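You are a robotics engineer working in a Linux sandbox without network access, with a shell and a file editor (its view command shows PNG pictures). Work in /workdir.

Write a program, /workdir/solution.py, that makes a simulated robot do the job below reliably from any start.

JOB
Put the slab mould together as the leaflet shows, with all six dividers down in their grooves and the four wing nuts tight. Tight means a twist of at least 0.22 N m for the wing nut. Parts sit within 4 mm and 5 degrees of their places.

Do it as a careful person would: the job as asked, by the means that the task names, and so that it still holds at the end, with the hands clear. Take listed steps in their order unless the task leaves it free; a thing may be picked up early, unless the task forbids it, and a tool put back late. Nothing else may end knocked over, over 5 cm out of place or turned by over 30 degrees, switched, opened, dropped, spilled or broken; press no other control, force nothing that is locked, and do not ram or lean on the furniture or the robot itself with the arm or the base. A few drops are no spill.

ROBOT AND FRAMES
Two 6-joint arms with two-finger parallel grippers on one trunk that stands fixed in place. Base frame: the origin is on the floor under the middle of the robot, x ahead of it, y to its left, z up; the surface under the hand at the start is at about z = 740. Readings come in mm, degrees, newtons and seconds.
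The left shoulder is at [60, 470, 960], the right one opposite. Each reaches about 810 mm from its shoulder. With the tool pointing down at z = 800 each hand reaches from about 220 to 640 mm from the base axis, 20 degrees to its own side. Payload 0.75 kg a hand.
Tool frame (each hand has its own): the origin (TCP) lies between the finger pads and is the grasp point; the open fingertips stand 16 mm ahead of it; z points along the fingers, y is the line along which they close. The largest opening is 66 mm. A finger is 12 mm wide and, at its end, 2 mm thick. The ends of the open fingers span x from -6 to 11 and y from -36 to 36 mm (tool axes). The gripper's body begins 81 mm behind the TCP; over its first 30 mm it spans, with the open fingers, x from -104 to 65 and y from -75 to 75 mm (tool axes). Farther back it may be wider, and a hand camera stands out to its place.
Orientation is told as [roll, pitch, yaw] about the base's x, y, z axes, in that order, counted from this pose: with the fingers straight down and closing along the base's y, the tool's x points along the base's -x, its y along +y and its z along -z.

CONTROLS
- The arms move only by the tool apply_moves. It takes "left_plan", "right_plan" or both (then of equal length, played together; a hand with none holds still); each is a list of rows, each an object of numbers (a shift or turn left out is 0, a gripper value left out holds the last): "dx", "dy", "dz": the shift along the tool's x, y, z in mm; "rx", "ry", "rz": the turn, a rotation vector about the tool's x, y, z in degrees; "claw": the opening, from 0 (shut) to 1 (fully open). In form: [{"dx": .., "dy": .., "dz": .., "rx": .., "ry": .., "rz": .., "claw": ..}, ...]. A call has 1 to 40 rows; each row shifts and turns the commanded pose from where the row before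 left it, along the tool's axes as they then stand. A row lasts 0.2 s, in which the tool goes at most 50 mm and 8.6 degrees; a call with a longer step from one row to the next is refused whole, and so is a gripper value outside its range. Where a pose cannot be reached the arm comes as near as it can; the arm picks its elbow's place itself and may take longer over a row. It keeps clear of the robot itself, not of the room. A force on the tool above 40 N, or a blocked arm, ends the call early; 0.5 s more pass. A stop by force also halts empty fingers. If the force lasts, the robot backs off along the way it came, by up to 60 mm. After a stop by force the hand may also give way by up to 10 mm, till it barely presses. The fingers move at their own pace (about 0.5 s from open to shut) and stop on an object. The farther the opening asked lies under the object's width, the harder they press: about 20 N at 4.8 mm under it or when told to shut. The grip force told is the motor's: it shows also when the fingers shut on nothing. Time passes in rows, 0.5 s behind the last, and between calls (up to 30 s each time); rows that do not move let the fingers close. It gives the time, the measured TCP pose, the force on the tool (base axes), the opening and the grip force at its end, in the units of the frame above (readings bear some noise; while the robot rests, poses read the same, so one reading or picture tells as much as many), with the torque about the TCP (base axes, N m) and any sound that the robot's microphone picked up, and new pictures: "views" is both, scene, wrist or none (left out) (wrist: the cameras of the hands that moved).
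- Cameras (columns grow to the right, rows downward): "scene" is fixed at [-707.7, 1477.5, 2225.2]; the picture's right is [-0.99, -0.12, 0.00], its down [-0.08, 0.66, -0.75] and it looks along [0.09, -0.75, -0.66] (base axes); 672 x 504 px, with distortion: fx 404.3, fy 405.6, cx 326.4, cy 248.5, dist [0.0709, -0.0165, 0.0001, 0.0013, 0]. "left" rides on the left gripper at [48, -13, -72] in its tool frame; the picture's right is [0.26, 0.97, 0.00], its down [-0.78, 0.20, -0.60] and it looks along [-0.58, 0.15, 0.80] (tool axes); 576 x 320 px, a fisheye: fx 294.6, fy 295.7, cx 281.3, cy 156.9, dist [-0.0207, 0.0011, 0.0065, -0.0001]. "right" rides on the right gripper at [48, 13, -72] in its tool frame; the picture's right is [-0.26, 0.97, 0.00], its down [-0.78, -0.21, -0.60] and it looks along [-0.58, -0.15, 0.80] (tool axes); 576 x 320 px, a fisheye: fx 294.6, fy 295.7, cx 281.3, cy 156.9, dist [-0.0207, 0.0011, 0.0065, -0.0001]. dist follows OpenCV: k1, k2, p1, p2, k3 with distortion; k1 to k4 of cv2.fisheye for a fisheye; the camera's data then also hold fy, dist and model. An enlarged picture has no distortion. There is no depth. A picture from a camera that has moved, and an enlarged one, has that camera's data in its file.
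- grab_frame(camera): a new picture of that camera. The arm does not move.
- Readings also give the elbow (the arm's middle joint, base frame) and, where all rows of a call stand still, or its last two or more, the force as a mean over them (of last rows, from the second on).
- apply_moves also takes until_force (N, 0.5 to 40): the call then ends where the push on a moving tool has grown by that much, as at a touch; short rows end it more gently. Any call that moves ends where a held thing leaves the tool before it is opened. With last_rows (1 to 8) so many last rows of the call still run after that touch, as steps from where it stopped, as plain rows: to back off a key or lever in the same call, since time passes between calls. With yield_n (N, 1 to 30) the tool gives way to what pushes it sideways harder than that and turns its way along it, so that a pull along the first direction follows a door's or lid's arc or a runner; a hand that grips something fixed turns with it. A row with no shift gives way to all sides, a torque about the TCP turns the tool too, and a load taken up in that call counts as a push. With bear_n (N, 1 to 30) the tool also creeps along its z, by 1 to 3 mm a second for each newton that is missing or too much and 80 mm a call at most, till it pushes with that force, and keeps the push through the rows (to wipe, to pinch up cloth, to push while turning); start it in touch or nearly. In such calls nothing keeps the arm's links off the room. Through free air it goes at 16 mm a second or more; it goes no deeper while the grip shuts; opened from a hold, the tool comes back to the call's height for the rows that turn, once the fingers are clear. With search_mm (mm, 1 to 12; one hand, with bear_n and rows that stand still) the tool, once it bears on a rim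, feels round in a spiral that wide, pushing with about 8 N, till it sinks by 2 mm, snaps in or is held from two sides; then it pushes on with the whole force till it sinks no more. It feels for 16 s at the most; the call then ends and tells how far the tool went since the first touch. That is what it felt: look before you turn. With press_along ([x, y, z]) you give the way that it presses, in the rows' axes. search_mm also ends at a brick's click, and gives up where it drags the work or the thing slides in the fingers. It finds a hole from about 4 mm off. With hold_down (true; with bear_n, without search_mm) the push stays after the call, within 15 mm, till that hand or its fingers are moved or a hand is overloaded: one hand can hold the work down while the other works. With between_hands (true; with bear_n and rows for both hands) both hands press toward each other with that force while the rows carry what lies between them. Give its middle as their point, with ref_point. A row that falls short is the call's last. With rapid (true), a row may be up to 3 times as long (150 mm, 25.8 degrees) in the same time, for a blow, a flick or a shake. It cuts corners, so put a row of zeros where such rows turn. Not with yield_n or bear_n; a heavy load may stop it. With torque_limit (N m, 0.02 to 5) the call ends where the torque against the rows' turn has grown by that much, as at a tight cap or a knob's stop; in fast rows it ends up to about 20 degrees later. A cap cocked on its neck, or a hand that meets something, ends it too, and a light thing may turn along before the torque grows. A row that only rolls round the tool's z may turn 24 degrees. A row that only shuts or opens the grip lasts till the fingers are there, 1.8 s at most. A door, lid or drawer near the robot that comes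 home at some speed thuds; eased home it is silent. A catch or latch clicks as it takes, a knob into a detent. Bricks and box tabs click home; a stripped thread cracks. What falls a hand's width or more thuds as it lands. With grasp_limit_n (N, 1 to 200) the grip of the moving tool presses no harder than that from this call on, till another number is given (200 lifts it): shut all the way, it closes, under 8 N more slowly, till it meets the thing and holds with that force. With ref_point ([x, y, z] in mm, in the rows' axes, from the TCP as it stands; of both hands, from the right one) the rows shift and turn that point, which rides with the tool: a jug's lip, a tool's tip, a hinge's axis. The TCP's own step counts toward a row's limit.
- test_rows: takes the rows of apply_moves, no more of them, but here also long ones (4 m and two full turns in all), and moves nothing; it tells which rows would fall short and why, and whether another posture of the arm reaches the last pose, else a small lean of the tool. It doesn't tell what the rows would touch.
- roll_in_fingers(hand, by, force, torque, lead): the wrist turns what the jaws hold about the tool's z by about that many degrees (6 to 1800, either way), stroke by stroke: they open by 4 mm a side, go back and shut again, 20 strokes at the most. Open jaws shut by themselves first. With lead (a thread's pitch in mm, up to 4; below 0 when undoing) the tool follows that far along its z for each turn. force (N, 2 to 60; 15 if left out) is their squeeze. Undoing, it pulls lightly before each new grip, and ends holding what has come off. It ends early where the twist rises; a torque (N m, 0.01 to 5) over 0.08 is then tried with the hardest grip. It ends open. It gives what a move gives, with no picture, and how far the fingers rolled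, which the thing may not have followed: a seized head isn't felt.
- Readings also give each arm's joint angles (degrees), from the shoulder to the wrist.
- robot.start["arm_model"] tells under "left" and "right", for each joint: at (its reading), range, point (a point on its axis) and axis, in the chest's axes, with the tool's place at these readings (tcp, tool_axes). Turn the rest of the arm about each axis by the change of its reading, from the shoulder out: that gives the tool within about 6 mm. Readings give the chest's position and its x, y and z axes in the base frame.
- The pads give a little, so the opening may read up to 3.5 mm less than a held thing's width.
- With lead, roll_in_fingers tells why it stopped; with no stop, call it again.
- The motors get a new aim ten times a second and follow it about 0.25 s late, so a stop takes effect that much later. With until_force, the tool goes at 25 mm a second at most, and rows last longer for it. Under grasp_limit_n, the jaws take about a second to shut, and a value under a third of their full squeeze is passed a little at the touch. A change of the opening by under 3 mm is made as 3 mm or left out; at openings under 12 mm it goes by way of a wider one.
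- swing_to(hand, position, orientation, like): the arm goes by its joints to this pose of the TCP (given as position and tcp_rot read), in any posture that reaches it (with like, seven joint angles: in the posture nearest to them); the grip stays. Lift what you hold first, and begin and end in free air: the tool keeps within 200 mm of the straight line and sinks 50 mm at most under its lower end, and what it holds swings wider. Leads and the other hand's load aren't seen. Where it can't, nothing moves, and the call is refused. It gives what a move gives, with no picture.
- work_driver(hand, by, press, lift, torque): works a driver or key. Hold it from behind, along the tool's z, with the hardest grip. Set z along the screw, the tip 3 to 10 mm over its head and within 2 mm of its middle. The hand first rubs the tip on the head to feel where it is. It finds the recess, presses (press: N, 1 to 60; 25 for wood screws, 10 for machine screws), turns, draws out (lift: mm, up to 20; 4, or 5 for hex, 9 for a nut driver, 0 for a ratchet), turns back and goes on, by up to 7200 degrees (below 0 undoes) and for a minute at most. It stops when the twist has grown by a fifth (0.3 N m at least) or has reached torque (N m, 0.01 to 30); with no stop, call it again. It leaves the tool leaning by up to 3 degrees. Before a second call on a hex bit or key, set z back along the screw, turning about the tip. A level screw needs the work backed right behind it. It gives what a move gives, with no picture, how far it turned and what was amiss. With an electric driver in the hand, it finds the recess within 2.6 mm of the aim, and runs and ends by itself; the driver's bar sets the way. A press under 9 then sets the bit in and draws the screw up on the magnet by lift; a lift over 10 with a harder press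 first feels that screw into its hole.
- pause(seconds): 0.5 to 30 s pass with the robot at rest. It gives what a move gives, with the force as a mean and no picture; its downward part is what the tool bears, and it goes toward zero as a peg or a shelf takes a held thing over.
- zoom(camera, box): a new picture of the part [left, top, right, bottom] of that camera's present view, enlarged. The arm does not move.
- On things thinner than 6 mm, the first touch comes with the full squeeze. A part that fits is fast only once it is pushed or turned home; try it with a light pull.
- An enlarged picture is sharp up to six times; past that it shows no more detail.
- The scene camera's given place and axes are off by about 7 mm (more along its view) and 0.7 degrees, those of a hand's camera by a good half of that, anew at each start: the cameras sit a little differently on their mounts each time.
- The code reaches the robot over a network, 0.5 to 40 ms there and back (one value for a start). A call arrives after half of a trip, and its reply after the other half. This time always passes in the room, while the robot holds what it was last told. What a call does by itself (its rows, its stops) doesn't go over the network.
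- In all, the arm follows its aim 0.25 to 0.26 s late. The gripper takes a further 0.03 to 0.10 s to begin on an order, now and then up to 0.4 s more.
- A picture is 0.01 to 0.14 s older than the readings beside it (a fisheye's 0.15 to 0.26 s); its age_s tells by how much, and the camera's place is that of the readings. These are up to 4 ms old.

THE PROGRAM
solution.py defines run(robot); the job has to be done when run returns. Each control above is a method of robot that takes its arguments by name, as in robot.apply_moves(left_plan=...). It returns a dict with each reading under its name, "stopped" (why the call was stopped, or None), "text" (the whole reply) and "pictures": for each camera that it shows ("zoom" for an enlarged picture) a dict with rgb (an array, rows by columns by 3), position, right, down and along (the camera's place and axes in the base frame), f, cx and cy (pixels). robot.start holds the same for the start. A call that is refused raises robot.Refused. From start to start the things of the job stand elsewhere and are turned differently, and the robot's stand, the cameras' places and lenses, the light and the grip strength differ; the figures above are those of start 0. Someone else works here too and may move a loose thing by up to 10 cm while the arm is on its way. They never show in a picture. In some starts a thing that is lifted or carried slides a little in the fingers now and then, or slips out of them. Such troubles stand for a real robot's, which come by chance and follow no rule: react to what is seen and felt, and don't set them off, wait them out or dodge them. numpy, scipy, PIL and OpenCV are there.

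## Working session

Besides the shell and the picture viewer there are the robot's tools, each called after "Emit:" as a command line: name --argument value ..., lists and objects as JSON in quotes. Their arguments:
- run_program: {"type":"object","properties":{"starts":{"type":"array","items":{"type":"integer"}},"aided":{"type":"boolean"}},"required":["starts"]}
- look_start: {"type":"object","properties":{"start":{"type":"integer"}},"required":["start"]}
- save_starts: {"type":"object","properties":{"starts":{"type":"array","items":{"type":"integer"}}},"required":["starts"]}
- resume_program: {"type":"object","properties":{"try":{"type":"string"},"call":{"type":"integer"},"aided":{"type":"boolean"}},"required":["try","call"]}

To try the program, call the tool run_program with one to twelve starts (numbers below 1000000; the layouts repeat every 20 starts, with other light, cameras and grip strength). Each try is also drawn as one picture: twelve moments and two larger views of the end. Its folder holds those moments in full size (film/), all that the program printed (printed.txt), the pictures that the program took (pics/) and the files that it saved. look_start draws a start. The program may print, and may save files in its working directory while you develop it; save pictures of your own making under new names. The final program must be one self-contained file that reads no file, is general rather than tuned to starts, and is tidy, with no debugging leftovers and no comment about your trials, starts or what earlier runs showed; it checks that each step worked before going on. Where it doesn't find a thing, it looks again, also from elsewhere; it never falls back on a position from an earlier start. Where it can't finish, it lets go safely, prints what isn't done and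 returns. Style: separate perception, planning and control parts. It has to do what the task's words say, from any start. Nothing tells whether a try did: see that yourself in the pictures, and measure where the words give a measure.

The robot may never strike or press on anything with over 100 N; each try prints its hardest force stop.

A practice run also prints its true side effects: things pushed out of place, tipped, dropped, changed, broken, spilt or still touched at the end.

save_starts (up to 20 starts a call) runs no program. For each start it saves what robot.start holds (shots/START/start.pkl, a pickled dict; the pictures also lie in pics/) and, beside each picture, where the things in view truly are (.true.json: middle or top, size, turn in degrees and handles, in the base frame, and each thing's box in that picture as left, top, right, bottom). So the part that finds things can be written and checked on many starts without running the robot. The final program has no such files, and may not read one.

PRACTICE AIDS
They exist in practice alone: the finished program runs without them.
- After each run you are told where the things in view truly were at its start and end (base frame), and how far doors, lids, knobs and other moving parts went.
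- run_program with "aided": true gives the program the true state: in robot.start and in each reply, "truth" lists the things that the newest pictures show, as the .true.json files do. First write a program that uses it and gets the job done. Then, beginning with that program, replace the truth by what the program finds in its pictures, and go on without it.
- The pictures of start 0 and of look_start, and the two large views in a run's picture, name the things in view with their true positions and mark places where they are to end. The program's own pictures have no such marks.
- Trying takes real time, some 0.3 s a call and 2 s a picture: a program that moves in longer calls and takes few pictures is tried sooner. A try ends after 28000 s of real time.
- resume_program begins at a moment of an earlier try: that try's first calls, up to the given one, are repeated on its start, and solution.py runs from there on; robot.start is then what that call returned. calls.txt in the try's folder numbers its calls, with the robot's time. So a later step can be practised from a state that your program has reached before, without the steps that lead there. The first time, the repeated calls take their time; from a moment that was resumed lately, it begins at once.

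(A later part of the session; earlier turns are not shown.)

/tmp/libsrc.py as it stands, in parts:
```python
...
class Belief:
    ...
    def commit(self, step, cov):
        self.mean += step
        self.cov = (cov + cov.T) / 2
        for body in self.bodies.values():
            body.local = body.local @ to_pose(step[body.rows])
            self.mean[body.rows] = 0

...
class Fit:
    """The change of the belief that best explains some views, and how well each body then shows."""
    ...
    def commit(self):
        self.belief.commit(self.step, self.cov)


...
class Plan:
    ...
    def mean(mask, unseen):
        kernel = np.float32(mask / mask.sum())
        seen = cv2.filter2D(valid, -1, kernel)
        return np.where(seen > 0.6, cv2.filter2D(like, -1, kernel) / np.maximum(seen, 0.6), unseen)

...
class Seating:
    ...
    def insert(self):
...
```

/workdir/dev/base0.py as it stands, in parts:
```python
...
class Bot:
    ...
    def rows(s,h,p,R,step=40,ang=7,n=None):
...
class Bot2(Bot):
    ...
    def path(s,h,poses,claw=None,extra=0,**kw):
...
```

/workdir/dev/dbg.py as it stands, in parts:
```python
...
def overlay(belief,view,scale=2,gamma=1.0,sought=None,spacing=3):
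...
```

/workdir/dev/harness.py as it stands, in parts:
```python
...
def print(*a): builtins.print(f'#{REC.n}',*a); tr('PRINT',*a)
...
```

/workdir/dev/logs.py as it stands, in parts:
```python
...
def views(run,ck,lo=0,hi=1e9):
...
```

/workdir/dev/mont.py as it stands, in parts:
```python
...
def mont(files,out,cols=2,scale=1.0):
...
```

Emit:
run_program --starts '[1,2,3,4,5,6]' --aided true

```text
start 1: the program ran to its end; ended at 1627 s after 1085 calls; force stops 0; side effects: none; picture: runs/025_start1/film.png
truly, at the start (base frame, mm): slab mould base middle [544.0, 28.0, 780.0], turned 9.0 degrees; mould side middle [556.0, 453.0, 775.0], turned 1.0 degrees; mould end middle [613.0, 359.0, 775.0], turned 1.0 degrees; long divider middle [526.0, -152.0, 775.0], turned 4.0 degrees; mould side middle [557.0, 403.0, 775.0], turned 1.0 degrees; mould end middle [614.0, 315.0, 775.0], turned 1.0 degrees; long divider middle [528.0, -192.0, 775.0], turned 4.0 degrees; short divider middle [531.0, -232.0, 775.0], turned 4.0 degrees; short divider middle [534.0, -272.0, 775.0], turned 4.0 degrees; short divider middle [537.0, -312.0, 775.0], turned 4.0 degrees; short divider middle [540.0, -352.0, 775.0], turned 4.0 degrees; wing nut middle [490.0, 358.0, 762.0], turned 1.0 degrees; wing nut middle [491.0, 311.0, 762.0], turned 1.0 degrees; wing nut middle [433.0, 356.0, 762.0], turned 1.0 degrees; wing nut middle [422.0, 277.0, 750.0], turned -118.0 degrees; divider holder middle [533.0, -252.0, 752.0], turned -86.0 degrees
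truly, at the end (base frame, mm): slab mould base middle [416.0, 32.0, 780.0], turned 91.0 degrees; mould side middle [511.0, 34.0, 783.0], turned 91.0 degrees; mould end middle [415.0, 151.0, 783.0], turned -179.0 degrees; long divider middle [446.0, 32.0, 783.0], turned 91.0 degrees; mould side middle [321.0, 30.0, 783.0], turned -89.0 degrees; mould end middle [419.0, -87.0, 783.0], turned 1.0 degrees; long divider middle [388.0, 31.0, 783.0], turned 91.0 degrees; short divider middle [418.0, -37.0, 783.0], turned -179.0 degrees; short divider middle [417.0, 9.0, 783.0], turned -179.0 degrees; short divider middle [417.0, 56.0, 783.0], turned 1.0 degrees; short divider middle [416.0, 101.0, 783.0], turned -179.0 degrees; wing nut middle [318.0, 169.0, 820.0], turned 59.0 degrees; wing nut middle [508.0, 172.0, 820.0], turned 74.0 degrees; wing nut middle [323.0, -109.0, 820.0], turned -179.0 degrees; wall holder middle [558.0, 384.0, 752.0], turned -89.0 degrees; divider holder middle [533.0, -252.0, 752.0], turned -86.0 degrees
#623 nut 1: the right hand met something on its way down
uns/025_start1 calls 1085 pics 328 real 2256 cpu 90 done 19

start 2: the program ran to its end; ended at 1550 s after 1006 calls; force stops 0; side effects: none; picture: runs/025_start2/film.png
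truly, at the start (base frame, mm): slab mould base middle [491.0, 84.0, 780.0], turned -90.0 degrees; mould side middle [476.0, 453.0, 775.0], turned -12.0 degrees; mould end middle [510.0, 348.0, 775.0], turned -12.0 degrees; long divider middle [435.0, -150.0, 775.0], turned 8.0 degrees; mould side middle [466.0, 404.0, 775.0], turned -12.0 degrees; mould end middle [502.0, 305.0, 775.0], turned -12.0 degrees; long divider middle [440.0, -190.0, 775.0], turned 8.0 degrees; short divider middle [446.0, -230.0, 775.0], turned 8.0 degrees; short divider middle [451.0, -269.0, 775.0], turned 8.0 degrees; short divider middle [456.0, -309.0, 775.0], turned 8.0 degrees; short divider middle [462.0, -349.0, 775.0], turned 8.0 degrees; wing nut middle [390.0, 375.0, 762.0], turned -12.0 degrees; wing nut middle [381.0, 329.0, 762.0], turned -12.0 degrees; wing nut middle [320.0, 378.0, 758.0], turned -83.0 degrees; wing nut middle [311.0, 311.0, 750.0], turned 98.0 degrees; wall holder middle [462.0, 385.0, 752.0], turned -102.0 degrees
truly, at the end (base frame, mm): slab mould base middle [365.0, 58.0, 780.0], turned -90.0 degrees; mould side middle [270.0, 58.0, 783.0], turned -89.0 degrees; mould end middle [366.0, 178.0, 783.0], turned -180.0 degrees; long divider middle [395.0, 59.0, 783.0], turned -90.0 degrees; mould side middle [461.0, 60.0, 783.0], turned 90.0 degrees; mould end middle [367.0, -60.0, 783.0], turned 1.0 degrees; long divider middle [338.0, 59.0, 783.0], turned -90.0 degrees; short divider middle [366.0, -10.0, 783.0], turned -179.0 degrees; short divider middle [367.0, 37.0, 783.0], turned -179.0 degrees; short divider middle [367.0, 82.0, 783.0], turned -179.0 degrees; short divider middle [367.0, 128.0, 783.0], turned -180.0 degrees; wing nut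 middle [461.0, -80.0, 820.0], turned -28.0 degrees; wing nut middle [459.0, 198.0, 820.0], turned -86.0 degrees; wing nut middle [271.0, -82.0, 820.0], turned -172.0 degrees; wall holder middle [463.0, 385.0, 752.0], turned -102.0 degrees; divider holder middle [448.0, -249.0, 752.0], turned -82.0 degrees
#900 nut 4: the nut #3 is not as it was
uns/025_start2 calls 1006 pics 333 real 2186 cpu 88 done 19

start 3: the program ran to its end; ended at 3444 s after 2542 calls; force stops 1, the hardest at 40 N; side effects: sm nut1 is still touched; picture: runs/025_start3/film.png
truly, at the start (base frame, mm): slab mould base middle [465.0, 113.0, 780.0], turned -91.0 degrees; mould side middle [414.0, 487.0, 775.0], turned -5.0 degrees; mould end middle [461.0, 387.0, 775.0], turned -5.0 degrees; long divider middle [412.0, -98.0, 775.0], turned -3.0 degrees; mould side middle [410.0, 437.0, 775.0], turned -5.0 degrees; mould end middle [457.0, 343.0, 775.0], turned -5.0 degrees; long divider middle [410.0, -138.0, 775.0], turned -3.0 degrees; short divider middle [407.0, -178.0, 775.0], turned -3.0 degrees; short divider middle [405.0, -218.0, 775.0], turned -3.0 degrees; short divider middle [403.0, -258.0, 775.0], turned -3.0 degrees; short divider middle [400.0, -298.0, 775.0], turned -3.0 degrees; wing nut middle [338.0, 399.0, 762.0], turned -5.0 degrees; wing nut middle [328.0, 345.0, 758.0], turned -105.0 degrees; wing nut middle [282.0, 403.0, 762.0], turned -5.0 degrees; wing nut middle [269.0, 325.0, 750.0], turned 87.0 degrees; divider holder middle [406.0, -198.0, 752.0], turned -93.0 degrees
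truly, at the end (base frame, mm): slab mould base middle [372.0, 95.0, 780.0], turned -96.0 degrees; mould side middle [278.0, 105.0, 783.0], turned -96.0 degrees; mould end middle [386.0, 214.0, 783.0], turned 174.0 degrees; long divider middle [403.0, 93.0, 783.0], turned 84.0 degrees; mould side middle [467.0, 86.0, 783.0], turned 84.0 degrees; mould end middle [362.0, -23.0, 783.0], turned -6.0 degrees; long divider middle [345.0, 98.0, 783.0], turned -96.0 degrees; short divider middle [366.0, 27.0, 783.0], turned 174.0 degrees; short divider middle [371.0, 73.0, 783.0], turned -6.0 degrees; short divider middle [376.0, 118.0, 783.0], turned 174.0 degrees; short divider middle [380.0, 164.0, 783.0], turned 174.0 degrees; wing nut middle [453.0, -53.0, 820.0], turned -8.0 degrees; wing nut middle [292.0, 243.0, 820.0], turned 81.0 degrees; wing nut middle [264.0, -33.0, 820.0], turned 42.0 degrees; wall holder middle [408.0, 418.0, 752.0], turned -95.0 degrees; divider holder middle [406.0, -198.0, 752.0], turned -93.0 degrees
#53 gathering the nuts: the left hand did not get hold of the nut #3
#538 standing the nuts up: the nut #0 did not stay where it was put
#625 standing the nuts up: the nut #0 did not stay where it was put
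#861 standing the nuts up: the nut #3 has slipped out of the hand
#1062 standing the nuts up: the nut #0 did not stay where it was put
#1889 nut 4: no further nut can be found and reached
#2052 nut 4: no further nut can be found and reached
#2214 nut 4: no further nut can be found and reached
#2376 nut 4: no further nut can be found and reached
#2542 nut 4: no further nut can be found and reached
uns/025_start3 calls 2542 pics 1534 real 5558 cpu 982 done 17

start 4: the program ran to its end; ended at 274 s after 193 calls; force stops 0; side effects: none; picture: runs/025_start4/film.png
truly, at the start (base frame, mm): slab mould base middle [543.0, 158.0, 780.0], turned -89.0 degrees; mould side middle [518.0, 555.0, 775.0], turned -11.0 degrees; mould end middle [553.0, 450.0, 775.0], turned -11.0 degrees; long divider middle [513.0, -52.0, 775.0], turned -1.0 degrees; mould side middle [508.0, 506.0, 775.0], turned -11.0 degrees; mould end middle [545.0, 407.0, 775.0], turned -11.0 degrees; long divider middle [512.0, -92.0, 775.0], turned -1.0 degrees; short divider middle [511.0, -132.0, 775.0], turned -1.0 degrees; short divider middle [510.0, -172.0, 775.0], turned -1.0 degrees; short divider middle [509.0, -212.0, 775.0], turned -1.0 degrees; short divider middle [508.0, -252.0, 775.0], turned -1.0 degrees; wing nut middle [516.0, 380.0, 751.0], turned 174.0 degrees; wing nut middle [424.0, 430.0, 762.0], turned -11.0 degrees; wing nut middle [416.0, 478.0, 758.0], turned 139.0 degrees; wing nut middle [360.0, 466.0, 758.0], turned -122.0 degrees; divider holder middle [510.0, -152.0, 752.0], turned -91.0 degrees
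truly, at the end (base frame, mm): slab mould base middle [377.0, 215.0, 780.0], turned -87.0 degrees; mould side middle [283.0, 209.0, 783.0], turned -87.0 degrees; mould end middle [554.0, 450.0, 775.0], turned -11.0 degrees; long divider middle [513.0, -52.0, 775.0], turned -1.0 degrees; mould side middle [473.0, 219.0, 783.0], turned 93.0 degrees; mould end middle [386.0, 95.0, 783.0], turned 3.0 degrees; long divider middle [512.0, -92.0, 775.0], turned -1.0 degrees; short divider middle [511.0, -132.0, 775.0], turned -1.0 degrees; short divider middle [510.0, -172.0, 775.0], turned -1.0 degrees; short divider middle [509.0, -212.0, 775.0], turned -1.0 degrees; short divider middle [508.0, -252.0, 775.0], turned -1.0 degrees; wing nut middle [516.0, 380.0, 751.0], turned 174.0 degrees; wing nut middle [424.0, 430.0, 762.0], turned -11.0 degrees; wing nut middle [417.0, 477.0, 758.0], turned 139.0 degrees; wing nut middle [361.0, 468.0, 758.0], turned -122.0 degrees; wall holder middle [504.0, 486.0, 752.0], turned -101.0 degrees
#190 end +: the end #1 has slipped out of the hand
#192 end +: no part for the seat 'end +' is in sight
#193 end +: no part for the seat 'end +' is in sight
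#193 end +: no part for the seat 'end +' is in sight
#193 end +: no part for the seat 'end +' is in sight
uns/025_start4 calls 193 pics 74 real 323 cpu 23 done 6

start 5: the program ran to its end; ended at 1602 s after 1011 calls; force stops 0; side effects: none; picture: runs/025_start5/film.png
truly, at the start (base frame, mm): slab mould base middle [537.0, 194.0, 780.0], turned -92.0 degrees; mould side middle [480.0, 560.0, 775.0], turned 9.0 degrees; mould end middle [550.0, 474.0, 775.0], turned 9.0 degrees; long divider middle [512.0, -43.0, 775.0], turned 8.0 degrees; mould side middle [488.0, 511.0, 775.0], turned 9.0 degrees; mould end middle [557.0, 431.0, 775.0], turned 9.0 degrees; long divider middle [518.0, -83.0, 775.0], turned 8.0 degrees; short divider middle [524.0, -122.0, 775.0], turned 8.0 degrees; short divider middle [530.0, -162.0, 775.0], turned 8.0 degrees; short divider middle [536.0, -201.0, 775.0], turned 8.0 degrees; short divider middle [542.0, -241.0, 775.0], turned 8.0 degrees; wing nut middle [428.0, 456.0, 762.0], turned 9.0 degrees; wing nut middle [436.0, 410.0, 762.0], turned 9.0 degrees; wing nut middle [361.0, 446.0, 758.0], turned -14.0 degrees; wing nut middle [379.0, 401.0, 762.0], turned 9.0 degrees; divider holder middle [527.0, -142.0, 752.0], turned -82.0 degrees
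truly, at the end (base frame, mm): slab mould base middle [368.0, 199.0, 780.0], turned -90.0 degrees; mould side middle [273.0, 199.0, 783.0], turned -90.0 degrees; mould end middle [369.0, 318.0, 783.0], turned 180.0 degrees; long divider middle [398.0, 199.0, 783.0], turned 89.0 degrees; mould side middle [463.0, 198.0, 783.0], turned 90.0 degrees; mould end middle [367.0, 79.0, 783.0], turned 0.0 degrees; long divider middle [340.0, 199.0, 783.0], turned 89.0 degrees; short divider middle [368.0, 130.0, 783.0], turned 180.0 degrees; short divider middle [368.0, 175.0, 783.0], turned 180.0 degrees; short divider middle [369.0, 222.0, 783.0], turned 180.0 degrees; short divider middle [369.0, 267.0, 783.0], turned 180.0 degrees; wing nut middle [272.0, 61.0, 820.0], turned 48.0 degrees; wing nut middle [462.0, 60.0, 820.0], turned 61.0 degrees; wing nut middle [274.0, 339.0, 820.0], turned -86.0 degrees; wing nut middle [464.0, 338.0, 820.0], turned 111.0 degrees; wall holder middle [494.0, 491.0, 752.0], turned -81.0 degrees
uns/025_start5 calls 1011 pics 304 real 2197 cpu 86 done 19

start 6: the program ran to its end; ended at 161 s after 86 calls; force stops 0; side effects: none; picture: runs/025_start6/film.png
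truly, at the start (base frame, mm): slab mould base middle [433.0, 139.0, 780.0], turned -88.0 degrees; mould side middle [413.0, 504.0, 775.0], turned -1.0 degrees; mould end middle [466.0, 407.0, 775.0], turned -1.0 degrees; long divider middle [452.0, -97.0, 775.0], turned -11.0 degrees; mould side middle [412.0, 454.0, 775.0], turned -1.0 degrees; mould end middle [465.0, 363.0, 775.0], turned -1.0 degrees; long divider middle [444.0, -136.0, 775.0], turned -11.0 degrees; short divider middle [437.0, -175.0, 775.0], turned -11.0 degrees; short divider middle [429.0, -215.0, 775.0], turned -11.0 degrees; short divider middle [422.0, -254.0, 775.0], turned -11.0 degrees; short divider middle [414.0, -293.0, 775.0], turned -11.0 degrees; wing nut middle [343.0, 412.0, 762.0], turned -1.0 degrees; wing nut middle [342.0, 365.0, 762.0], turned -1.0 degrees; wing nut middle [286.0, 413.0, 762.0], turned -1.0 degrees; wing nut middle [280.0, 345.0, 758.0], turned 170.0 degrees; divider holder middle [433.0, -195.0, 752.0], turned -101.0 degrees
truly, at the end (base frame, mm): slab mould base middle [433.0, 139.0, 780.0], turned -88.0 degrees; mould side middle [413.0, 504.0, 775.0], turned -1.0 degrees; mould end middle [466.0, 407.0, 775.0], turned -1.0 degrees; long divider middle [452.0, -97.0, 775.0], turned -11.0 degrees; mould side middle [412.0, 454.0, 775.0], turned -1.0 degrees; mould end middle [465.0, 363.0, 775.0], turned -1.0 degrees; long divider middle [444.0, -136.0, 775.0], turned -11.0 degrees; short divider middle [437.0, -175.0, 775.0], turned -11.0 degrees; short divider middle [429.0, -215.0, 775.0], turned -11.0 degrees; short divider middle [422.0, -254.0, 775.0], turned -11.0 degrees; short divider middle [414.0, -293.0, 775.0], turned -11.0 degrees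; wing nut middle [343.0, 412.0, 762.0], turned -1.0 degrees; wing nut middle [342.0, 365.0, 762.0], turned -1.0 degrees; wing nut middle [286.0, 413.0, 762.0], turned -1.0 degrees; wing nut middle [280.0, 345.0, 758.0], turned 170.0 degrees; wall holder middle [411.0, 434.0, 752.0], turned -91.0 degrees
#22 the survey: the base is not where it was
#38 the survey: the base is not where it was
#54 the survey: the base is not where it was
#70 the survey: the base is not where it was
#86 the survey: the base is not where it was
uns/025_start6 calls 86 pics 37 real 136 cpu 13 done 0
```

```bash
cd /workdir; cat runs/025_start6/trace.txt | cut -c1-260 | head -40; echo; grep -v "   fit" runs/025_start4/trace.txt | cut -c1-240 | tail -32
```

```text
#0    fit  z2 3
#1    fit  z2 3
#5    fit end #0:31/0.42 end #1:30/0.47 side #2:169/0.80 side #3:167/0.83 wall holder:42/0.88 z2 3
#5 found wall holder [405. 426.] -1
#7    fit divider holder:41/1.00 long #0:58/0.81 long #1:79/0.90 short #2:63/0.84 short #3:61/0.62 short #4:43/0.37 short #5:32/0.81 z2 12
#7 found divider holder [ 444. -199.] -12
#9    fit base:89/0.82 divider holder:32/0.66 end #0:58/0.74 end #1:42/0.60 long #0:21/0.43 side #2:65/0.98 side #3:58/1.00 z2 8
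#9 found base [418. 128.] 90
#11    fit base:110/0.73 end #0:41/0.37 end #1:40/0.28 side #2:196/0.76 side #3:178/0.72 wall holder:42/0.90 z2 13
#13    fit base:123/0.72 divider holder:64/0.48 end #0:48/0.92 end #1:46/0.96 long #0:33/0.52 long #1:17/0.24 side #2:78/1.00 side #3:66/1.00 wall holder:49/0.90 z2 4
#15    fit base:169/0.85 divider holder:41/0.51 end #0:17/0.59 end #1:35/0.77 long #0:14/0.57 side #2:132/0.95 side #3:83/1.00 wall holder:25/0.72 z2 8
#17    fit base:132/0.71 end #0:43/1.00 end #1:37/1.00 short #4:15/0.13 short #5:12/0.00 side #2:110/0.97 side #3:145/0.94 wall holder:121/0.94 z2 14
#19    fit base:71/0.58 end #0:31/0.45 end #1:50/0.44 side #2:137/0.74 side #3:130/0.95 wall holder:65/0.86 z2 9
#22 PRINT the survey: the base is not where it was
#22 CHECKPOINT trouble [] t 38.5
#24    fit base:118/0.78 divider holder:40/0.65 end #0:62/0.76 end #1:49/0.69 long #0:29/0.59 side #2:81/0.99 side #3:66/1.00 z2 2
#24 found base [421. 126.] 90
#27    fit base:115/0.74 end #0:38/0.32 end #1:36/0.36 side #2:209/0.74 side #3:186/0.77 wall holder:44/0.86 z2 10
#29    fit base:127/0.69 divider holder:63/0.48 end #0:50/0.92 end #1:46/0.96 long #0:34/0.44 long #1:17/0.24 side #2:74/1.00 side #3:66/1.00 wall holder:50/0.92 z2 4
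#31    fit base:171/0.82 divider holder:41/0.46 end #0:17/0.59 end #1:39/0.77 long #0:15/0.47 side #2:123/0.96 side #3:82/1.00 wall holder:49/0.90 z2 3
#33    fit base:131/0.69 end #0:44/0.98 end #1:39/1.00 short #4:13/0.08 short #5:12/0.08 side #2:104/0.99 side #3:140/0.96 wall holder:119/0.95 z2 6
#35    fit base:76/0.67 end #0:33/0.45 end #1:55/0.44 side #2:139/0.78 side #3:123/0.94 wall holder:25/0.88 z2 5
#38 PRINT the survey: the base is not where it was
#38 CHECKPOINT trouble [] t 69.2
#40    fit base:118/0.74 divider holder:40/0.70 end #0:62/0.74 end #1:49/0.65 long #0:30/0.60 side #2:81/0.98 side #3:66/1.00 z2 1
#40 found base [420. 126.] 90
#43    fit base:106/0.75 end #0:42/0.38 end #1:83/0.47 side #2:208/0.79 side #3:186/0.75 wall holder:46/0.89 z2 4
#45    fit base:128/0.69 divider holder:65/0.46 end #0:49/0.92 end #1:46/0.96 long #0:34/0.53 long #1:17/0.24 side #2:75/1.00 side #3:66/1.00 wall holder:50/0.92 z2 3
#47    fit base:171/0.84 divider holder:41/0.49 end #0:17/0.59 end #1:39/0.77 long #0:16/0.56 side #2:123/0.93 side #3:82/0.99 wall holder:49/0.90 z2 2
#49    fit base:133/0.68 end #0:44/0.95 end #1:39/1.00 short #4:14/0.07 short #5:12/0.00 side #2:101/0.98 side #3:144/0.94 wall holder:117/0.94 z2 4
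#51    fit base:71/0.63 end #0:33/0.45 end #1:52/0.42 side #2:137/0.74 side #3:119/0.94 wall holder:25/0.92 z2 3
#54 PRINT the survey: the base is not where it was
#54 CHECKPOINT trouble [] t 99.8
#56    fit base:115/0.77 divider holder:40/0.68 end #0:62/0.73 end #1:49/0.69 long #0:28/0.64 side #2:80/0.97 side #3:67/1.00 z2 1
#56 found base [420. 126.] 90
#59    fit base:106/0.75 end #0:42/0.38 end #1:83/0.48 side #2:207/0.74 side #3:182/0.73 wall holder:45/0.87 z2 5
#61    fit base:127/0.66 divider holder:65/0.46 end #0:50/0.92 end #1:46/0.96 long #0:35/0.51 long #1:18/0.22 side #2:75/1.00 side #3:66/1.00 wall holder:50/0.90 z2 4
#63    fit base:173/0.83 divider holder:41/0.54 end #0:17/0.53 end #1:38/0.74 long #0:16/0.56 side #2:122/0.94 side #3:81/1.00 wall holder:49/0.90 z2 2
#65    fit base:132/0.69 end #0:44/1.00 end #1:37/1.00 short #4:13/0.15 short #5:12/0.00 side #2:103/0.99 side #3:143/0.95 wall holder:116/0.95 z2 5
#67    fit base:69/0.74 end #0:33/0.45 end #1:53/0.42 side #2:137/0.74 side #3:118/0.95 wall holder:26/0.92 z2 2

#112 == carry side #3 left 0 [ 0.  0. 31.] 
#122 clasp left side #3 gap 19.5
#129 check ends [-0.4 -1.7 82.1 -0.4 -1.8 83.7] lag [0. 0. 0.] pad [-1.  -0.  30.2] lean -0.3 gap 19.5 true-est [-1.  -1.2 -0.9] yaw -87.0 tilt 0 -86.9
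#132 check ends [ 0.2  0.8 67.2  0.2  0.5 68.6] lag [0. 0. 0.] pad [-1.  -0.  30.1] lean -0.3 gap 19.5 true-est [-0.5 -1.7 -0.9] yaw -87.0 tilt 0 -87.0
#132 peck 0 [ 0.2  0.8 67.2  0.2  0.5 68.6]
#135 check ends [ 0.4 -0.5 53.1  0.3  1.  52. ] lag [ 0.5 -0.4 -1.4] pad [-1.  0. 30.] lean -0.3 gap 19.5 true-est [-0.3 -1.3 -0.6] yaw -87.0 tilt 0 -86.7
#141 check ends [0.8 0.3 0.9 0.8 0.8 0.5] lag [ 1.1 -2.   4.4] pad [-0.8  0.  29.8] lean -0.3 gap 19.5 true-est [-0.3 -2.1 -0.7] yaw -87.0 tilt 0 -86.9
#141 lowered True
#147 released side #3 [0.7 0.2 0.  0.7 0.5 0. ]
#147 CHECKPOINT  ['side +'] t 217.8
#147 == carry end #0 left 0 [ 0.  0. 35.] 
#158 clasp left end #0 gap 11.0
#165 check ends [-4.1 -0.1 70.3 -4.1 -0.5 70.9] lag [0. 0. 0.] pad [ 0.5 -0.  36.2] lean -0.1 gap 11.0 true-est [-1.5 -1.  -0.6] yaw 3.0 tilt 0 3.2
#168 check ends [-0.6  1.5 54.5 -0.6  1.7 53.6] lag [0. 0. 0.] pad [ 0.5 -0.  36.1] lean -0.1 gap 11.0 true-est [-2.1 -1.2 -0. ] yaw 3.0 tilt 1 3.3
#169 peck 0 [-0.2  0.3 54.7 -0.2  0.5 53.8]
#172 check ends [ 1.1 -0.8 43.1  1.1 -0.3 44. ] lag [ 0.8 -0.7  1.8] pad [ 0.5 -0.  36.2] lean -0.0 gap 11.0 true-est [-3.1 -0.1  0.5] yaw 3.0 tilt 0 3.4
#177 check ends [ 1.6 -1.1 -0.3  1.6 -0.8  0.3] lag [ 1.6 -1.1  2.7] pad [ 0.6 -0.  36.1] lean 0.2 gap 11.0 true-est [-2.7 -0.4 -0. ] yaw 3.0 tilt 0 3.1
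#177 lowered True
#183 released end #0 [ 1.6 -0.7  0.   1.6 -0.7  0. ]
#183 CHECKPOINT  ['end -'] t 259.4
#183 == carry end #1 left 0 [ 0.  0. 35.] 
#189 clasp left end #1 gap 11.0
#190 !! apply_moves: ['stopped in row 6 (left hand): the held thing left the tool; the commanded pose is now the measured one']
#190 PRINT end +: the end #1 has slipped out of the hand
#190 CHECKPOINT trouble ['end -'] t 269.6
#192 PRINT end +: no part for the seat 'end +' is in sight
#192 CHECKPOINT trouble ['end -'] t 272.8
#193 PRINT end +: no part for the seat 'end +' is in sight
#193 CHECKPOINT trouble ['end -'] t 274.3
#193 PRINT end +: no part for the seat 'end +' is in sight
#193 CHECKPOINT trouble ['end -'] t 274.3
#193 PRINT end +: no part for the seat 'end +' is in sight
```

```bash
cd /workdir; cat dev/logs.py dev/mont.py dev/lib.py dev/dbg.py; ls runs/025_start6 runs/025_start4 | head -80 | tr '\n' ' '
```

```text
import sys; sys.path.insert(0,'/workdir/dev')
from lib import *
def load(run):
    log=pickle.load(open(glob.glob(f'/workdir/runs/{run}*/log.pkl')[0],'rb'))
    return log
def unpack(rep):
    rep=dict(rep); rep['pictures']={k:{**p,'rgb':cv2.imdecode(p['rgb'],1)} for k,p in rep['pictures'].items()}; return rep
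def aims(log):
    st=log[0][2]; arms={h:Arm(st,h) for h in HANDS}; aim={h:read_pose(st,h) for h in HANDS}
    for n,(name,kw,rep) in enumerate(log):
        if isinstance(rep,str): continue
        if name=='swing_to':
            h=kw['hand']; aim[h]=read_pose({h+'_position':kw['position'],h+'_tcp_rot':kw['orientation']},h)
        if name=='apply_moves':
            for h in HANDS:
                if h+'_plan' in kw:
                    tr=[]
                    for r in kw[h+'_plan']:
                        aim[h]=aim[h]@to_pose([r.get(k,0) for k in ROW_KEYS]); tr.append(arms[h].inverse(aim[h]))
                    yield n,h,arms[h],tr,arms[h].read(rep),rep
                    if rep['stopped']: aim[h]=read_pose(rep,h)
def survey(s):
    log=pickle.load(open(f'/workdir/runs/{"012" if s<10 else "013"}_start{s}/log.pkl','rb'))
    th={}
    for n,kw,r in log:
        for t in r.get('truth',[]): th[(t['name'],tuple(t['centre']))]=t
    return unpack(log[0][2]),[(kw['camera'],{**log[i-1][2],**unpack(r)}) for i,(n,kw,r) in enumerate(log) if n=='grab_frame'],list(th.values())
def snaps(s):
    st,P,th=survey(s); out=[]
    for (B,rgb,h),(h,r) in zip(pickle.load(open(f'/tmp/snap{s}.pkl','rb')),P):
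        for b in B.bodies.values(): b.mesh=MESHES.get(b.kind)
        out.append((B,View(r['pictures'][h],h)))
    return out,th
def views(run,ck,lo=0,hi=1e9):
    log=load(run); out=[]
    B0=load_belief(pickle.load(open(glob.glob(f'/workdir/runs/{run}*/ck{ck}.pkl')[0],'rb'))[0]); last=log[0][2]
    for i,(n,kw,r) in enumerate(log):
        if isinstance(r,str): continue
        if 'left_position' in r: last=r
        if n in('grab_frame','zoom') and lo<=i<=hi:
            B=B0.copy(); B.follow(last); p=unpack(r)['pictures']; out.append((i,B,View(p.get('zoom') or p[kw['camera']],kw['camera'])))
    return out
import sys,cv2,numpy as np,os
def mont(files,out,cols=2,scale=1.0):
    ims=[]
    for f in files:
        im=cv2.imread(f) if isinstance(f,str) else f
        if scale!=1: im=cv2.resize(im,None,fx=scale,fy=scale,interpolation=cv2.INTER_CUBIC if scale>1 else cv2.INTER_AREA)
        if isinstance(f,str): cv2.putText(im,os.path.basename(f),(3,14),0,0.45,(0,255,255),1)
        ims.append(im)
    h=max(i.shape[0] for i in ims); w=max(i.shape[1] for i in ims)
    rows=(len(ims)+cols-1)//cols
    M=np.zeros((rows*h,cols*w,3),np.uint8)
    for k,im in enumerate(ims): M[k//cols*h:k//cols*h+im.shape[0],k%cols*w:k%cols*w+im.shape[1]]=im
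    cv2.imwrite(out,M)
if __name__=='__main__':
    mont(sys.argv[4:],sys.argv[1],int(sys.argv[2]),float(sys.argv[3]))
import glob,os,pickle,sys,time
def source(upto='z'):
    return ''.join(open(f).read() for f in sorted(glob.glob('/workdir/src/*.py')) if os.path.basename(f)[0]<=upto)
open('/tmp/libsrc.py','w').write(source())
exec(compile(source(),'/tmp/libsrc.py','exec'))
exec(open('/workdir/dev/dbg.py').read())
from mont import mont
def load_belief(d):
    B=Belief.__new__(Belief); vars(B).update(copy.deepcopy(d))
    def mk(c,v): o=c.__new__(c); vars(o).update(v); return o
    B.bodies={n:mk(Body,{**v,'mesh':MESHES.get(v['kind'])}) for n,v in B.bodies.items()}; B.arms={h:mk(Arm,v) for h,v in B.arms.items()}
    return B
def load_view(v):
    o=View.__new__(View); vars(o).update(v); return o
np.set_printoptions(suppress=True,precision=2,linewidth=170)
def overlay(belief,view,scale=2,gamma=1.0,sought=None,spacing=3):
    meshes={n:belief.bodies[n].mesh for n in belief.visible()}
    frames={n:belief.frame(n) for n in [*meshes,view.camera]}
    e=Edges(view,frames,meshes,set(meshes if sought is None else sought),spacing)
    im=view.rgb[...,::-1].astype('f4')*min(6,max(1,130/view.level))
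    im=cv2.resize((255*(np.clip(im,0,255)/255)**gamma).astype('u1'),None,fx=scale,fy=scale,interpolation=cv2.INTER_CUBIC)
    if len(e.pixels):
        o,s=e.peaks(4,2); m=pull(o,s,np.zeros(len(o)),1.5*np.hypot(.8,e.blur))[2]
        for p,k in zip(e.pixels,m):
            x,y=np.round((p+.5)*scale-.5).astype(int); im[y:y+2-(scale<1.5),x:x+2-(scale<1.5)]=(0,200,0) if k>.25 else (0,0,255)
    return im
def truth_of(folder):
    import json
    th={}
    for f in glob.glob(folder+'/pics/*.true.json'):
        for t in json.load(open(f))['things']: th[(t['name'],tuple(t['centre']))]=t
    return list(th.values())
def seed_from_truth(b,things,spread=(1,1,0,0,0,.6)):
    get=lambda n:[t for t in things if t['name']==n]
    t=get('slab mould base')[0]; b.put('base','base',None,planar(*t['centre'][:2],TABLE_Z,t['yaw']),spread)
    s=sorted(get('mould side'),key=lambda t:t['centre'][1])[0]
    b.put('wall holder','wall holder',None,planar(*s['centre'][:2],TABLE_Z,s['yaw'])@shift(0,-20,0),spread)
    s=sorted(get('long divider'),key=lambda t:t['centre'][1])[0]
    b.put('divider holder','divider holder',None,planar(*s['centre'][:2],TABLE_Z,s['yaw'])@shift(0,-60,0),spread)
    for holder,slots in (('wall holder',WALL_SLOTS),('divider holder',DIVIDER_SLOTS)):
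        for i,(k,x,y) in enumerate(slots): b.put(f'{k} {i}',k,holder,shift(x,y,HOLDER_FLOOR),(.5,.5,0,.5,0,.2))
def ortho(belief,view,T,xs,ys,res):
    X,Y=np.meshgrid(np.arange(xs[0],xs[1],res),np.arange(ys[1],ys[0],-res))
    px=view.project(apply(inv(belief.pose(view.camera))@T,np.stack([X,Y,0*X],-1)))
    im=cv2.remap(view.rgb[...,::-1],px.astype('f4'),None,cv2.INTER_CUBIC)
    st=10 if res>.09 else 5
    for x in range(int(np.ceil(xs[0]/st))*st,int(xs[1]),st):
        u=int(round((x-xs[0])/res)); cv2.line(im,(u,0),(u,6),(0,0,255),1)
        if x%(2*st)==0: cv2.putText(im,str(x),(u-10,18),0,.35,(0,0,255),1)
    for y in range(int(np.ceil(ys[0]/st))*st,int(ys[1]),st):
        v=int(round((ys[1]-y)/res)); cv2.line(im,(0,v),(6,v),(0,0,255),1)
        if y%(2*st)==0: cv2.putText(im,str(y),(8,v+4),0,.35,(0,0,255),1)
    return im
runs/025_start4: calls.txt ck112.pkl ck147.pkl ck183.pkl ck190.pkl ck192.pkl ck193.pkl ck31.pkl ck43.pkl ck79.pkl film film.png log.pkl o0000_0.jpg o0001_0.jpg o0005_0.jpg o0007_0.jpg o0009_0.jpg o0011_0.jpg o0013_0.jpg o0015_0.jpg o0017_0.jpg o0019_0.jpg o0022_0.jpg o0024_0.jpg o0026_0.jpg o0028_0.jpg o0030_0.jpg o0033_0.jpg o0034_0.jpg o0035_0.jpg o0036_0.jpg o0037_0.jpg o0039_0.jpg o0040_0.jpg o0042_0.jpg o0043_0.jpg o0046_0.jpg o0047_0.jpg o0060_0.jpg o0061_0.jpg o0064_0.jpg o0065_0.jpg o0078_0.jpg o0079_0.jpg o0081_0.jpg o0086_0.jpg o0089_0.jpg o0091_0.jpg o0094_0.jpg o0094_1.jpg o0097_0.jpg o0097_1.jpg o0100_0.jpg o0100_1.jpg o0106_0.jpg o0106_1.jpg o0112_0.jpg o0112_1.jpg o0114_0.jpg o0121_0.jpg o0124_0.jpg o0126_0.jpg o0129_0.jpg o0129_1.jpg o0132_0.jpg o0132_1.jpg o0135_0.jpg o0135_1.jpg o0141_0.jpg o0141_1.jpg o0147_0.jpg o0147_1.jpg o0149_0.jpg o0156_0.jpg o0160_0.jpg o0162_0.jpg o0165_0.jpg o0165_1.jpg 
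```

```bash
cd /workdir; cat > /tmp/a.py <<'E'
import sys; sys.path.insert(0,'/workdir/dev')
from logs import *
V=views('025_start6',22,20,22)
for i,B,v in V:
    print(i,v.camera)
    f=Fit(B,[v]); print(f.seen,f.surprise)
    a=overlay(B,v,1.5); f.commit(); b=overlay(B,v,1.5)
    c=cv2.imread('/workdir/runs/025_start6/o0007_0.jpg'); d=cv2.imread('/workdir/runs/025_start6/o0015_0.jpg')
    mont([a,b,c,d],'/tmp/m.png',2)
    print(B.mean[B.rows['right']], B.mean[B.rows['left']])
E
python3 /tmp/a.py
```

```text
22 right camera
{np.str_('short #2'): (79, 0.5189873417721519), np.str_('short #4'): (76, 0.4605263157894737), np.str_('short #5'): (68, 0.6029411764705882), np.str_('base'): (102, 0.12745098039215685), np.str_('long #0'): (67, 0.7164179104477612), np.str_('right finger-'): (39, 0.8717948717948718), np.str_('right finger+'): (43, 1.0), np.str_('divider holder'): (51, 0.8823529411764706), np.str_('long #1'): (100, 0.81), np.str_('short #3'): (32, 0.46875)} 37.57259943872745
[-2.85 -0.11  0.41 -2.37 -1.1  -1.92 -0.09  0.19 -0.08  0.22 -0.05 -0.01 -0.02  0.03 -0.08 -0.12] [ 0.53  0.14  0.23  2.83  0.99 -2.22 -0.28 -0.01  0.91  0.57 -0.    0.    0.    0.03 -0.02 -0.  ]
```

View /tmp/m.png

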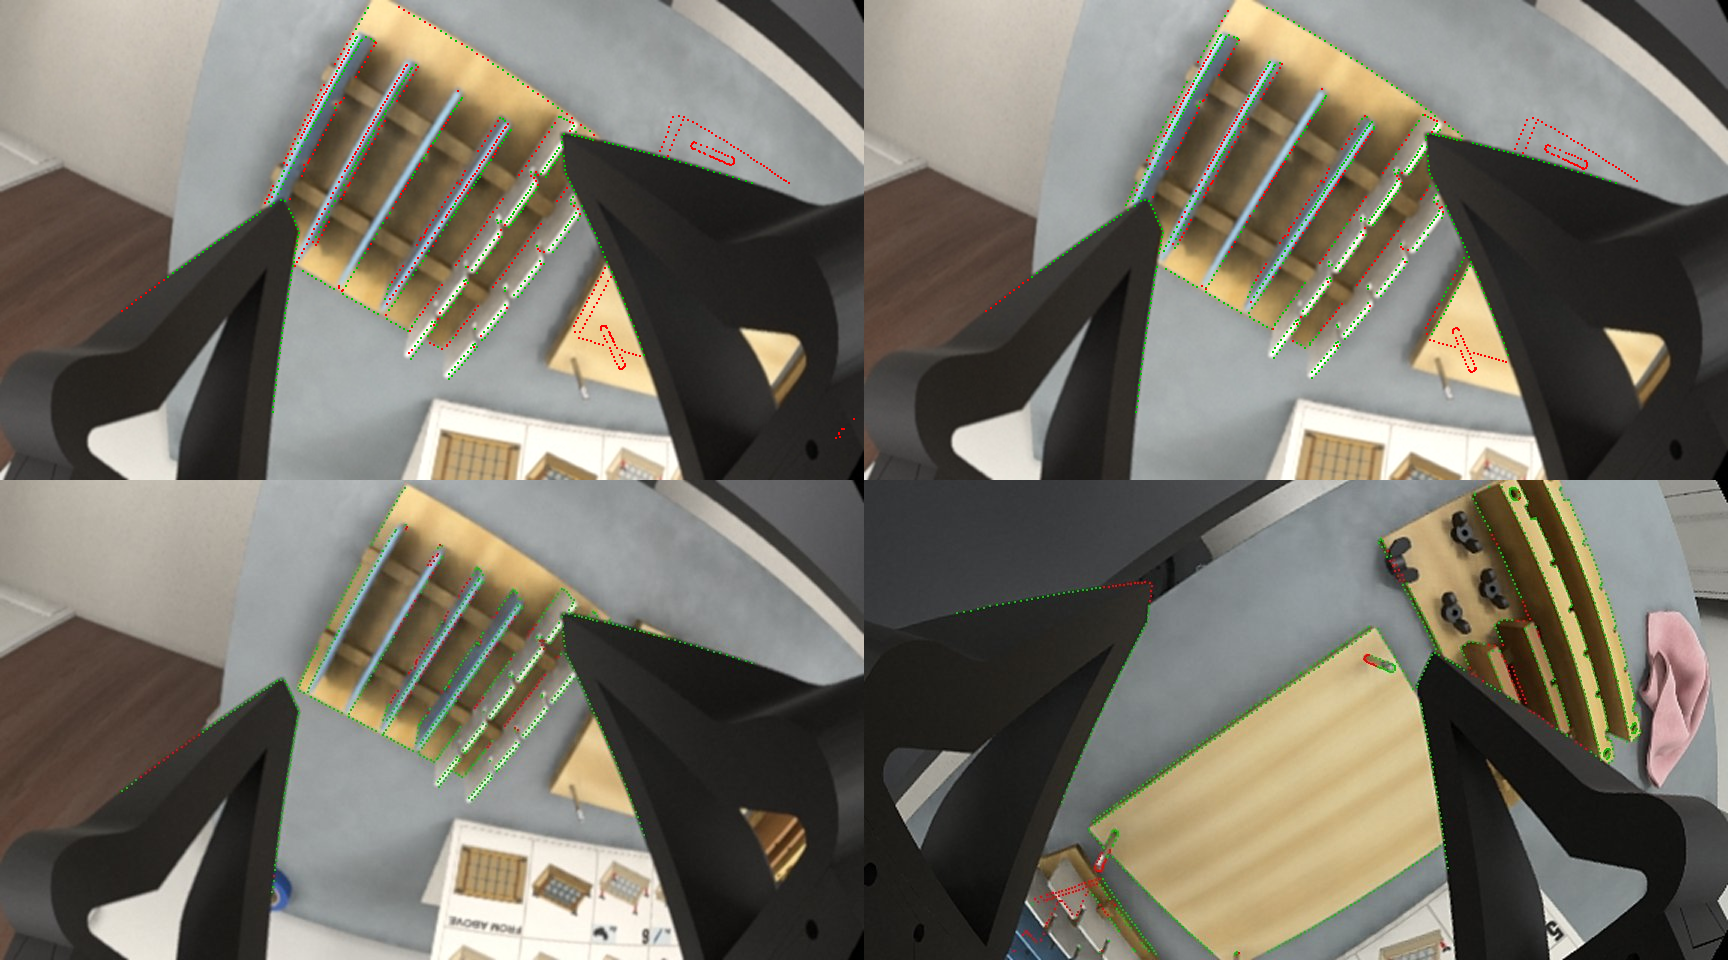

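```bash
cd /workdir; grep -v "   fit" runs/025_start3/trace.txt | awk -F'[# ]' '($2>30 && $2<75) || ($2>480 && $2<1130)' | grep -v "^#[0-9]* spot .*None" | cut -c1-215 | head -130
```

```text
#31 front 199.5 back 600.3669926870494 ('base', array([467.2, 107.6])) ('wall holder', array([412.6, 412.6])) ('divider holder', array([ 404.8, -204. ]))
#31 CHECKPOINT  ['the survey'] t 57.7
#34 spot [334. 336. 758.] nut #0 [332.6 340.8 759.3] tilt 90 yaw -105 roll -2 true-est [-4.6  4.2 -1.3] yaw -105.0 tilt 90
#35 spot [344. 396. 758.] nut #1 [343.4 395.1 762. ] tilt 0 yaw -5 roll -0 true-est [-5.4  3.9 -0. ] yaw -5.0 tilt 0
#36 spot [288. 400. 758.] nut #2 [286.4 400.  762. ] tilt 0 yaw -5 roll 0 true-est [-4.4  3.   0. ] yaw -5.0 tilt 0
#37 spot [274. 316. 758.] nut #3 [272.8 322.1 749.8] tilt 90 yaw 87 roll -30 true-est [-3.8  2.9  0.2] yaw 87.0 tilt 89
#40 sight False nut #3 [273.2 322.3 751.1] tilt 90 yaw 87 roll -31 true-est [-4.2  2.7 -1.1] yaw 87.0 tilt 89 in tool [-56.8  10.5 114.2] gap 66.0
#41 spot [273. 322. 750.] nut #3 [273.6 321.6 750.5] tilt 89 yaw 87 roll 22 true-est [-4.6  3.4 -0.5] yaw 87.0 tilt 89
#44 sight True nut #3 [273.  322.5 750.6] tilt 90 yaw 87 roll 22 true-est [-4.   2.5 -0.6] yaw 87.0 tilt 89 in tool [-62.5  12.  108.9] gap 66.0
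#44 == take left nut #3 axis askew 90 lean 24
#47 sight True nut #3 [273.1 322.2 750.7] tilt 89 yaw 87 roll 22 true-est [-4.1  2.8 -0.7] yaw 87.0 tilt 89 in tool [20.2  5.3 51.1] gap 36.9
#50 sight True nut #3 [272.6 322.  750.4] tilt 89 yaw 87 roll 22 true-est [-3.6  3.  -0.4] yaw 87.0 tilt 89 in tool [3.1 6.  9.1] gap 36.9
#53 PRINT gathering the nuts: the left hand did not get hold of the nut #3
#53 CHECKPOINT trouble ['the survey'] t 86.3
#57 spot [270. 318. 758.] nut #3 [270.9 320.2 749.1] tilt 88 yaw 93 roll 20 true-est [-3.9  2.8  0.9] yaw 93.0 tilt 88
#60 sight True nut #3 [271.1 320.  750. ] tilt 87 yaw 93 roll 20 true-est [-4.1  3.   0. ] yaw 93.0 tilt 88 in tool [-59.   9. 115.] gap 66.0
#63 sight True nut #3 [271.1 320.4 749.9] tilt 88 yaw 93 roll 20 true-est [-4.1  2.6  0.1] yaw 93.0 tilt 88 in tool [-62.6  12.3 108. ] gap 66.0
#63 right_nut False nut #3
#63 CHECKPOINT  ['gathering the nuts'] t 103.2
#487 check ends [ 5.1 -0.9 53.2  5.1 -0.6 57.2] lag [0. 0. 0.] pad [-1.3  0.2 33. ] lean 20.0 gap 3.0 true-est [-2.   4.4 -0.2] yaw 175.0 tilt 1 174.6
#490 check ends [-0.3 -0.8 53.3 -0.3 -0.6 53.6] lag [0. 0. 0.] pad [-1.5  0.1 32.9] lean 20.1 gap 3.0 true-est [-1.9  4.9 -0.5] yaw 175.0 tilt 0 174.7
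#490 peck 0 [-0.3 -0.8 53.3 -0.3 -0.6 53.6]
#493 check ends [-3.7  1.6 48.5 -3.7  1.7 46.3] lag [ 3.2 -1.3  5.4] pad [-1.6  0.1 32.9] lean 20.1 gap 3.0 true-est [-1.7  5.3 -0.4] yaw 175.0 tilt 1 174.6
#497 check ends [-1.7 -0.  57.9 -1.7  0.4 56.3] lag [0. 0. 0.] pad [-1.4  0.1 33.1] lean 20.2 gap 3.0 true-est [-1.9  4.8 -0.1] yaw 175.0 tilt 1 174.7
#499 peck 1 [ 0.2  0.4 55.1  0.2  0.3 54.9]
#502 check ends [-0.3  0.5 42.5 -0.3  0.5 42.9] lag [ 0.6 -0.5  0.1] pad [-1.6  0.1 32.8] lean 20.3 gap 3.0 true-est [-1.7  5.3 -0.7] yaw 175.0 tilt 0 174.5
#507 check ends [-0.5  0.1  0.6 -0.5  0.4  0.7] lag [ 0.8 -0.1  3.4] pad [-1.6  0.1 32.7] lean 20.5 gap 3.0 true-est [-1.7  5.3 -0.7] yaw 175.0 tilt 0 174.6
#507 lowered True
#513 released short #5 [-0.4  0.2  0.  -0.4 -0.3 -0. ]
#513 CHECKPOINT  ['short 3'] t 708.4
#516 sight True nut #0 [332.6 343.9 760. ] tilt 90 yaw -106 roll 14 true-est [-4.6  3.1 -2. ] yaw -105.0 tilt 90 in tool [-56.3   9.7 118.2] gap 65.7
#519 sight True nut #0 [332.4 343.6 758.4] tilt 90 yaw -106 roll 16 true-est [-4.4  3.4 -0.4] yaw -105.0 tilt 90 in tool [-62.1  11.4 110.5] gap 65.7
#519 == take left nut #0 axis askew 90 lean 0
#522 sight True nut #0 [332.8 343.4 759.3] tilt 91 yaw -105 roll 17 true-est [-4.8  3.6 -1.3] yaw -105.0 tilt 90 in tool [ 1.8 -4.9 53.4] gap 36.6
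#526 sight True nut #0 [332.7 343.6 758.9] tilt 90 yaw -106 roll 15 true-est [-4.7  3.4 -0.9] yaw -105.0 tilt 90 in tool [ 3.9 -5.5 10. ] gap 36.6
#530 sight True nut #0 [335.2 343.6 790.2] tilt 89 yaw -94 roll 7 true-est [-5.2  3.4 -1.2] yaw -93.0 tilt 90 in tool [ 3.  -3.9  8. ] gap 17.1
#530 set down [464. 430. 760.] tilt 90 lean 8
#533 sight True nut #0 [465.8 416.9 787. ] tilt 90 yaw 11 roll 0 true-est [-4.8  4.1 -1. ] yaw 12.0 tilt 90 in tool [ 2.9 -3.9  8.1] gap 17.1
#538 PRINT standing the nuts up: the nut #0 did not stay where it was put
#538 CHECKPOINT trouble ['short 3'] t 750.1
#595 !! apply_moves: ['heard: thud']
#601 spot [410. 294. 758.] nut #0 [416.4 290.5 749.8] tilt 90 yaw 77 roll -16 true-est [-2.4  3.5 -1.8] yaw 77.0 tilt 90
#604 sight True nut #0 [417.  290.1 749.7] tilt 90 yaw 77 roll -16 true-est [-3.   3.9 -1.7] yaw 77.0 tilt 90 in tool [-59.4  14.  113.3] gap 66.0
#607 sight True nut #0 [416.7 290.  748.7] tilt 90 yaw 77 roll -16 true-est [-2.7  4.  -0.7] yaw 77.0 tilt 90 in tool [-60.3  12.8 110.1] gap 66.0
#607 == take left nut #0 axis askew 90 lean 0
#610 sight True nut #0 [417.  289.7 749. ] tilt 90 yaw 77 roll -15 true-est [-3.   4.3 -1. ] yaw 77.0 tilt 90 in tool [ 3.2  2.5 55.5] gap 36.9
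#614 sight True nut #0 [417.  289.7 748.9] tilt 90 yaw 77 roll -15 true-est [-3.   4.3 -0.9] yaw 77.0 tilt 90 in tool [3.1 4.1 8.9] gap 36.9
#617 sight True nut #0 [415.4 288.2 778.6] tilt 90 yaw -114 roll 8 true-est [-3.4  3.8 -0.6] yaw 66.0 tilt 90 in tool [2.8 4.3 7.7] gap 17.4
#617 set down [464. 418. 760.] tilt 91 lean 8
#620 sight True nut #0 [465.9 429.9 791.4] tilt 91 yaw -12 roll 1 true-est [-4.9  5.1 -0.4] yaw 169.0 tilt 91 in tool [2.8 4.3 7.8] gap 17.1
#625 PRINT standing the nuts up: the nut #0 did not stay where it was put
#625 CHECKPOINT trouble ['short 3'] t 862.6
#772 !! apply_moves: ['heard: thud, thud']
#844 sight True nut #3 [269.9 320.  750.7] tilt 87 yaw 93 roll 20 true-est [-2.9  3.  -0.7] yaw 93.0 tilt 88 in tool [-58.4  17.4 109.1] gap 66.0
#847 sight True nut #3 [269.2 320.6 751. ] tilt 87 yaw 93 roll 20 true-est [-2.2  2.4 -1. ] yaw 93.0 tilt 88 in tool [-58.6  13.2 110.4] gap 66.0
#847 == take left nut #3 wings askew 43 lean 45
#850 sight True nut #3 [269.6 320.5 751.3] tilt 87 yaw 93 roll 20 true-est [-2.6  2.5 -1.3] yaw 93.0 tilt 88 in tool [30.7  8.6 46.5] gap 54.0
#853 sight True nut #3 [269.6 320.6 751.3] tilt 87 yaw 93 roll 20 true-est [-2.6  2.4 -1.3] yaw 93.0 tilt 88 in tool [ 0.6 -0.1 17. ] gap 54.3
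#860 sight True nut #3 [267.4 322.5 772.4] tilt 87 yaw 93 roll 19 true-est [-4.4  3.5 -0.4] yaw 94.0 tilt 87 in tool [ 0.5  0.2 17.1] gap 39.0
#860 set down [465. 424. 750.] tilt 1 lean 44
#861 !! apply_moves: ['stopped in row 6 (left hand): the held thing left the tool; the commanded pose is now the measured one']
#861 PRINT standing the nuts up: the nut #3 has slipped out of the hand
#861 CHECKPOINT trouble ['short 3'] t 1160.5
#872 spot [250. 282. 758.] nut #0 [248.  277.5 751.1] tilt 90 yaw 34 roll -10 true-est [-3.   1.5 -3.1] yaw -145.0 tilt 90
#1038 sight True nut #0 [247.6 276.5 749.4] tilt 90 yaw 34 roll -16 true-est [-2.6  2.5 -1.4] yaw -145.0 tilt 90 in tool [-61.   15.9 109.1] gap 65.7
#1041 sight True nut #0 [247.4 276.7 749.1] tilt 90 yaw 34 roll -16 true-est [-2.4  2.3 -1.1] yaw -145.0 tilt 90 in tool [-60.2  16.2 109.1] gap 65.7
#1041 == take left nut #0 axis askew 90 lean 16
#1044 sight True nut #0 [247.3 276.3 749.2] tilt 90 yaw 34 roll -15 true-est [-2.3  2.7 -1.2] yaw -145.0 tilt 90 in tool [13.3  2.5 56.1] gap 36.6
#1047 sight True nut #0 [247.2 276.3 749.2] tilt 90 yaw 35 roll -15 true-est [-2.2  2.7 -1.2] yaw -145.0 tilt 90 in tool [ 2.8  4.7 12.1] gap 36.6
#1052 !! apply_moves: ['stopped in row 1 (left hand): the force on the tool passed its limit at 40 N (the readings are from after the stop); the commanded pose is now the measured one']
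#1054 sight True nut #0 [251.3 272.6 781.7] tilt 90 yaw -148 roll 15 true-est [-2.3  2.4 -0.7] yaw -147.0 tilt 90 in tool [ 2.6  5.7 11.9] gap 13.2
#1054 set down [464. 418. 759.] tilt 92 lean 0
#1057 sight True nut #0 [460.9 429.  784.6] tilt 93 yaw -3 roll -1 true-est [-4.9  5.  -0.6] yaw -2.0 tilt 92 in tool [ 2.4  5.7 12.4] gap 13.2
#1062 PRINT standing the nuts up: the nut #0 did not stay where it was put
#1062 CHECKPOINT trouble ['short 3'] t 1424.7
```

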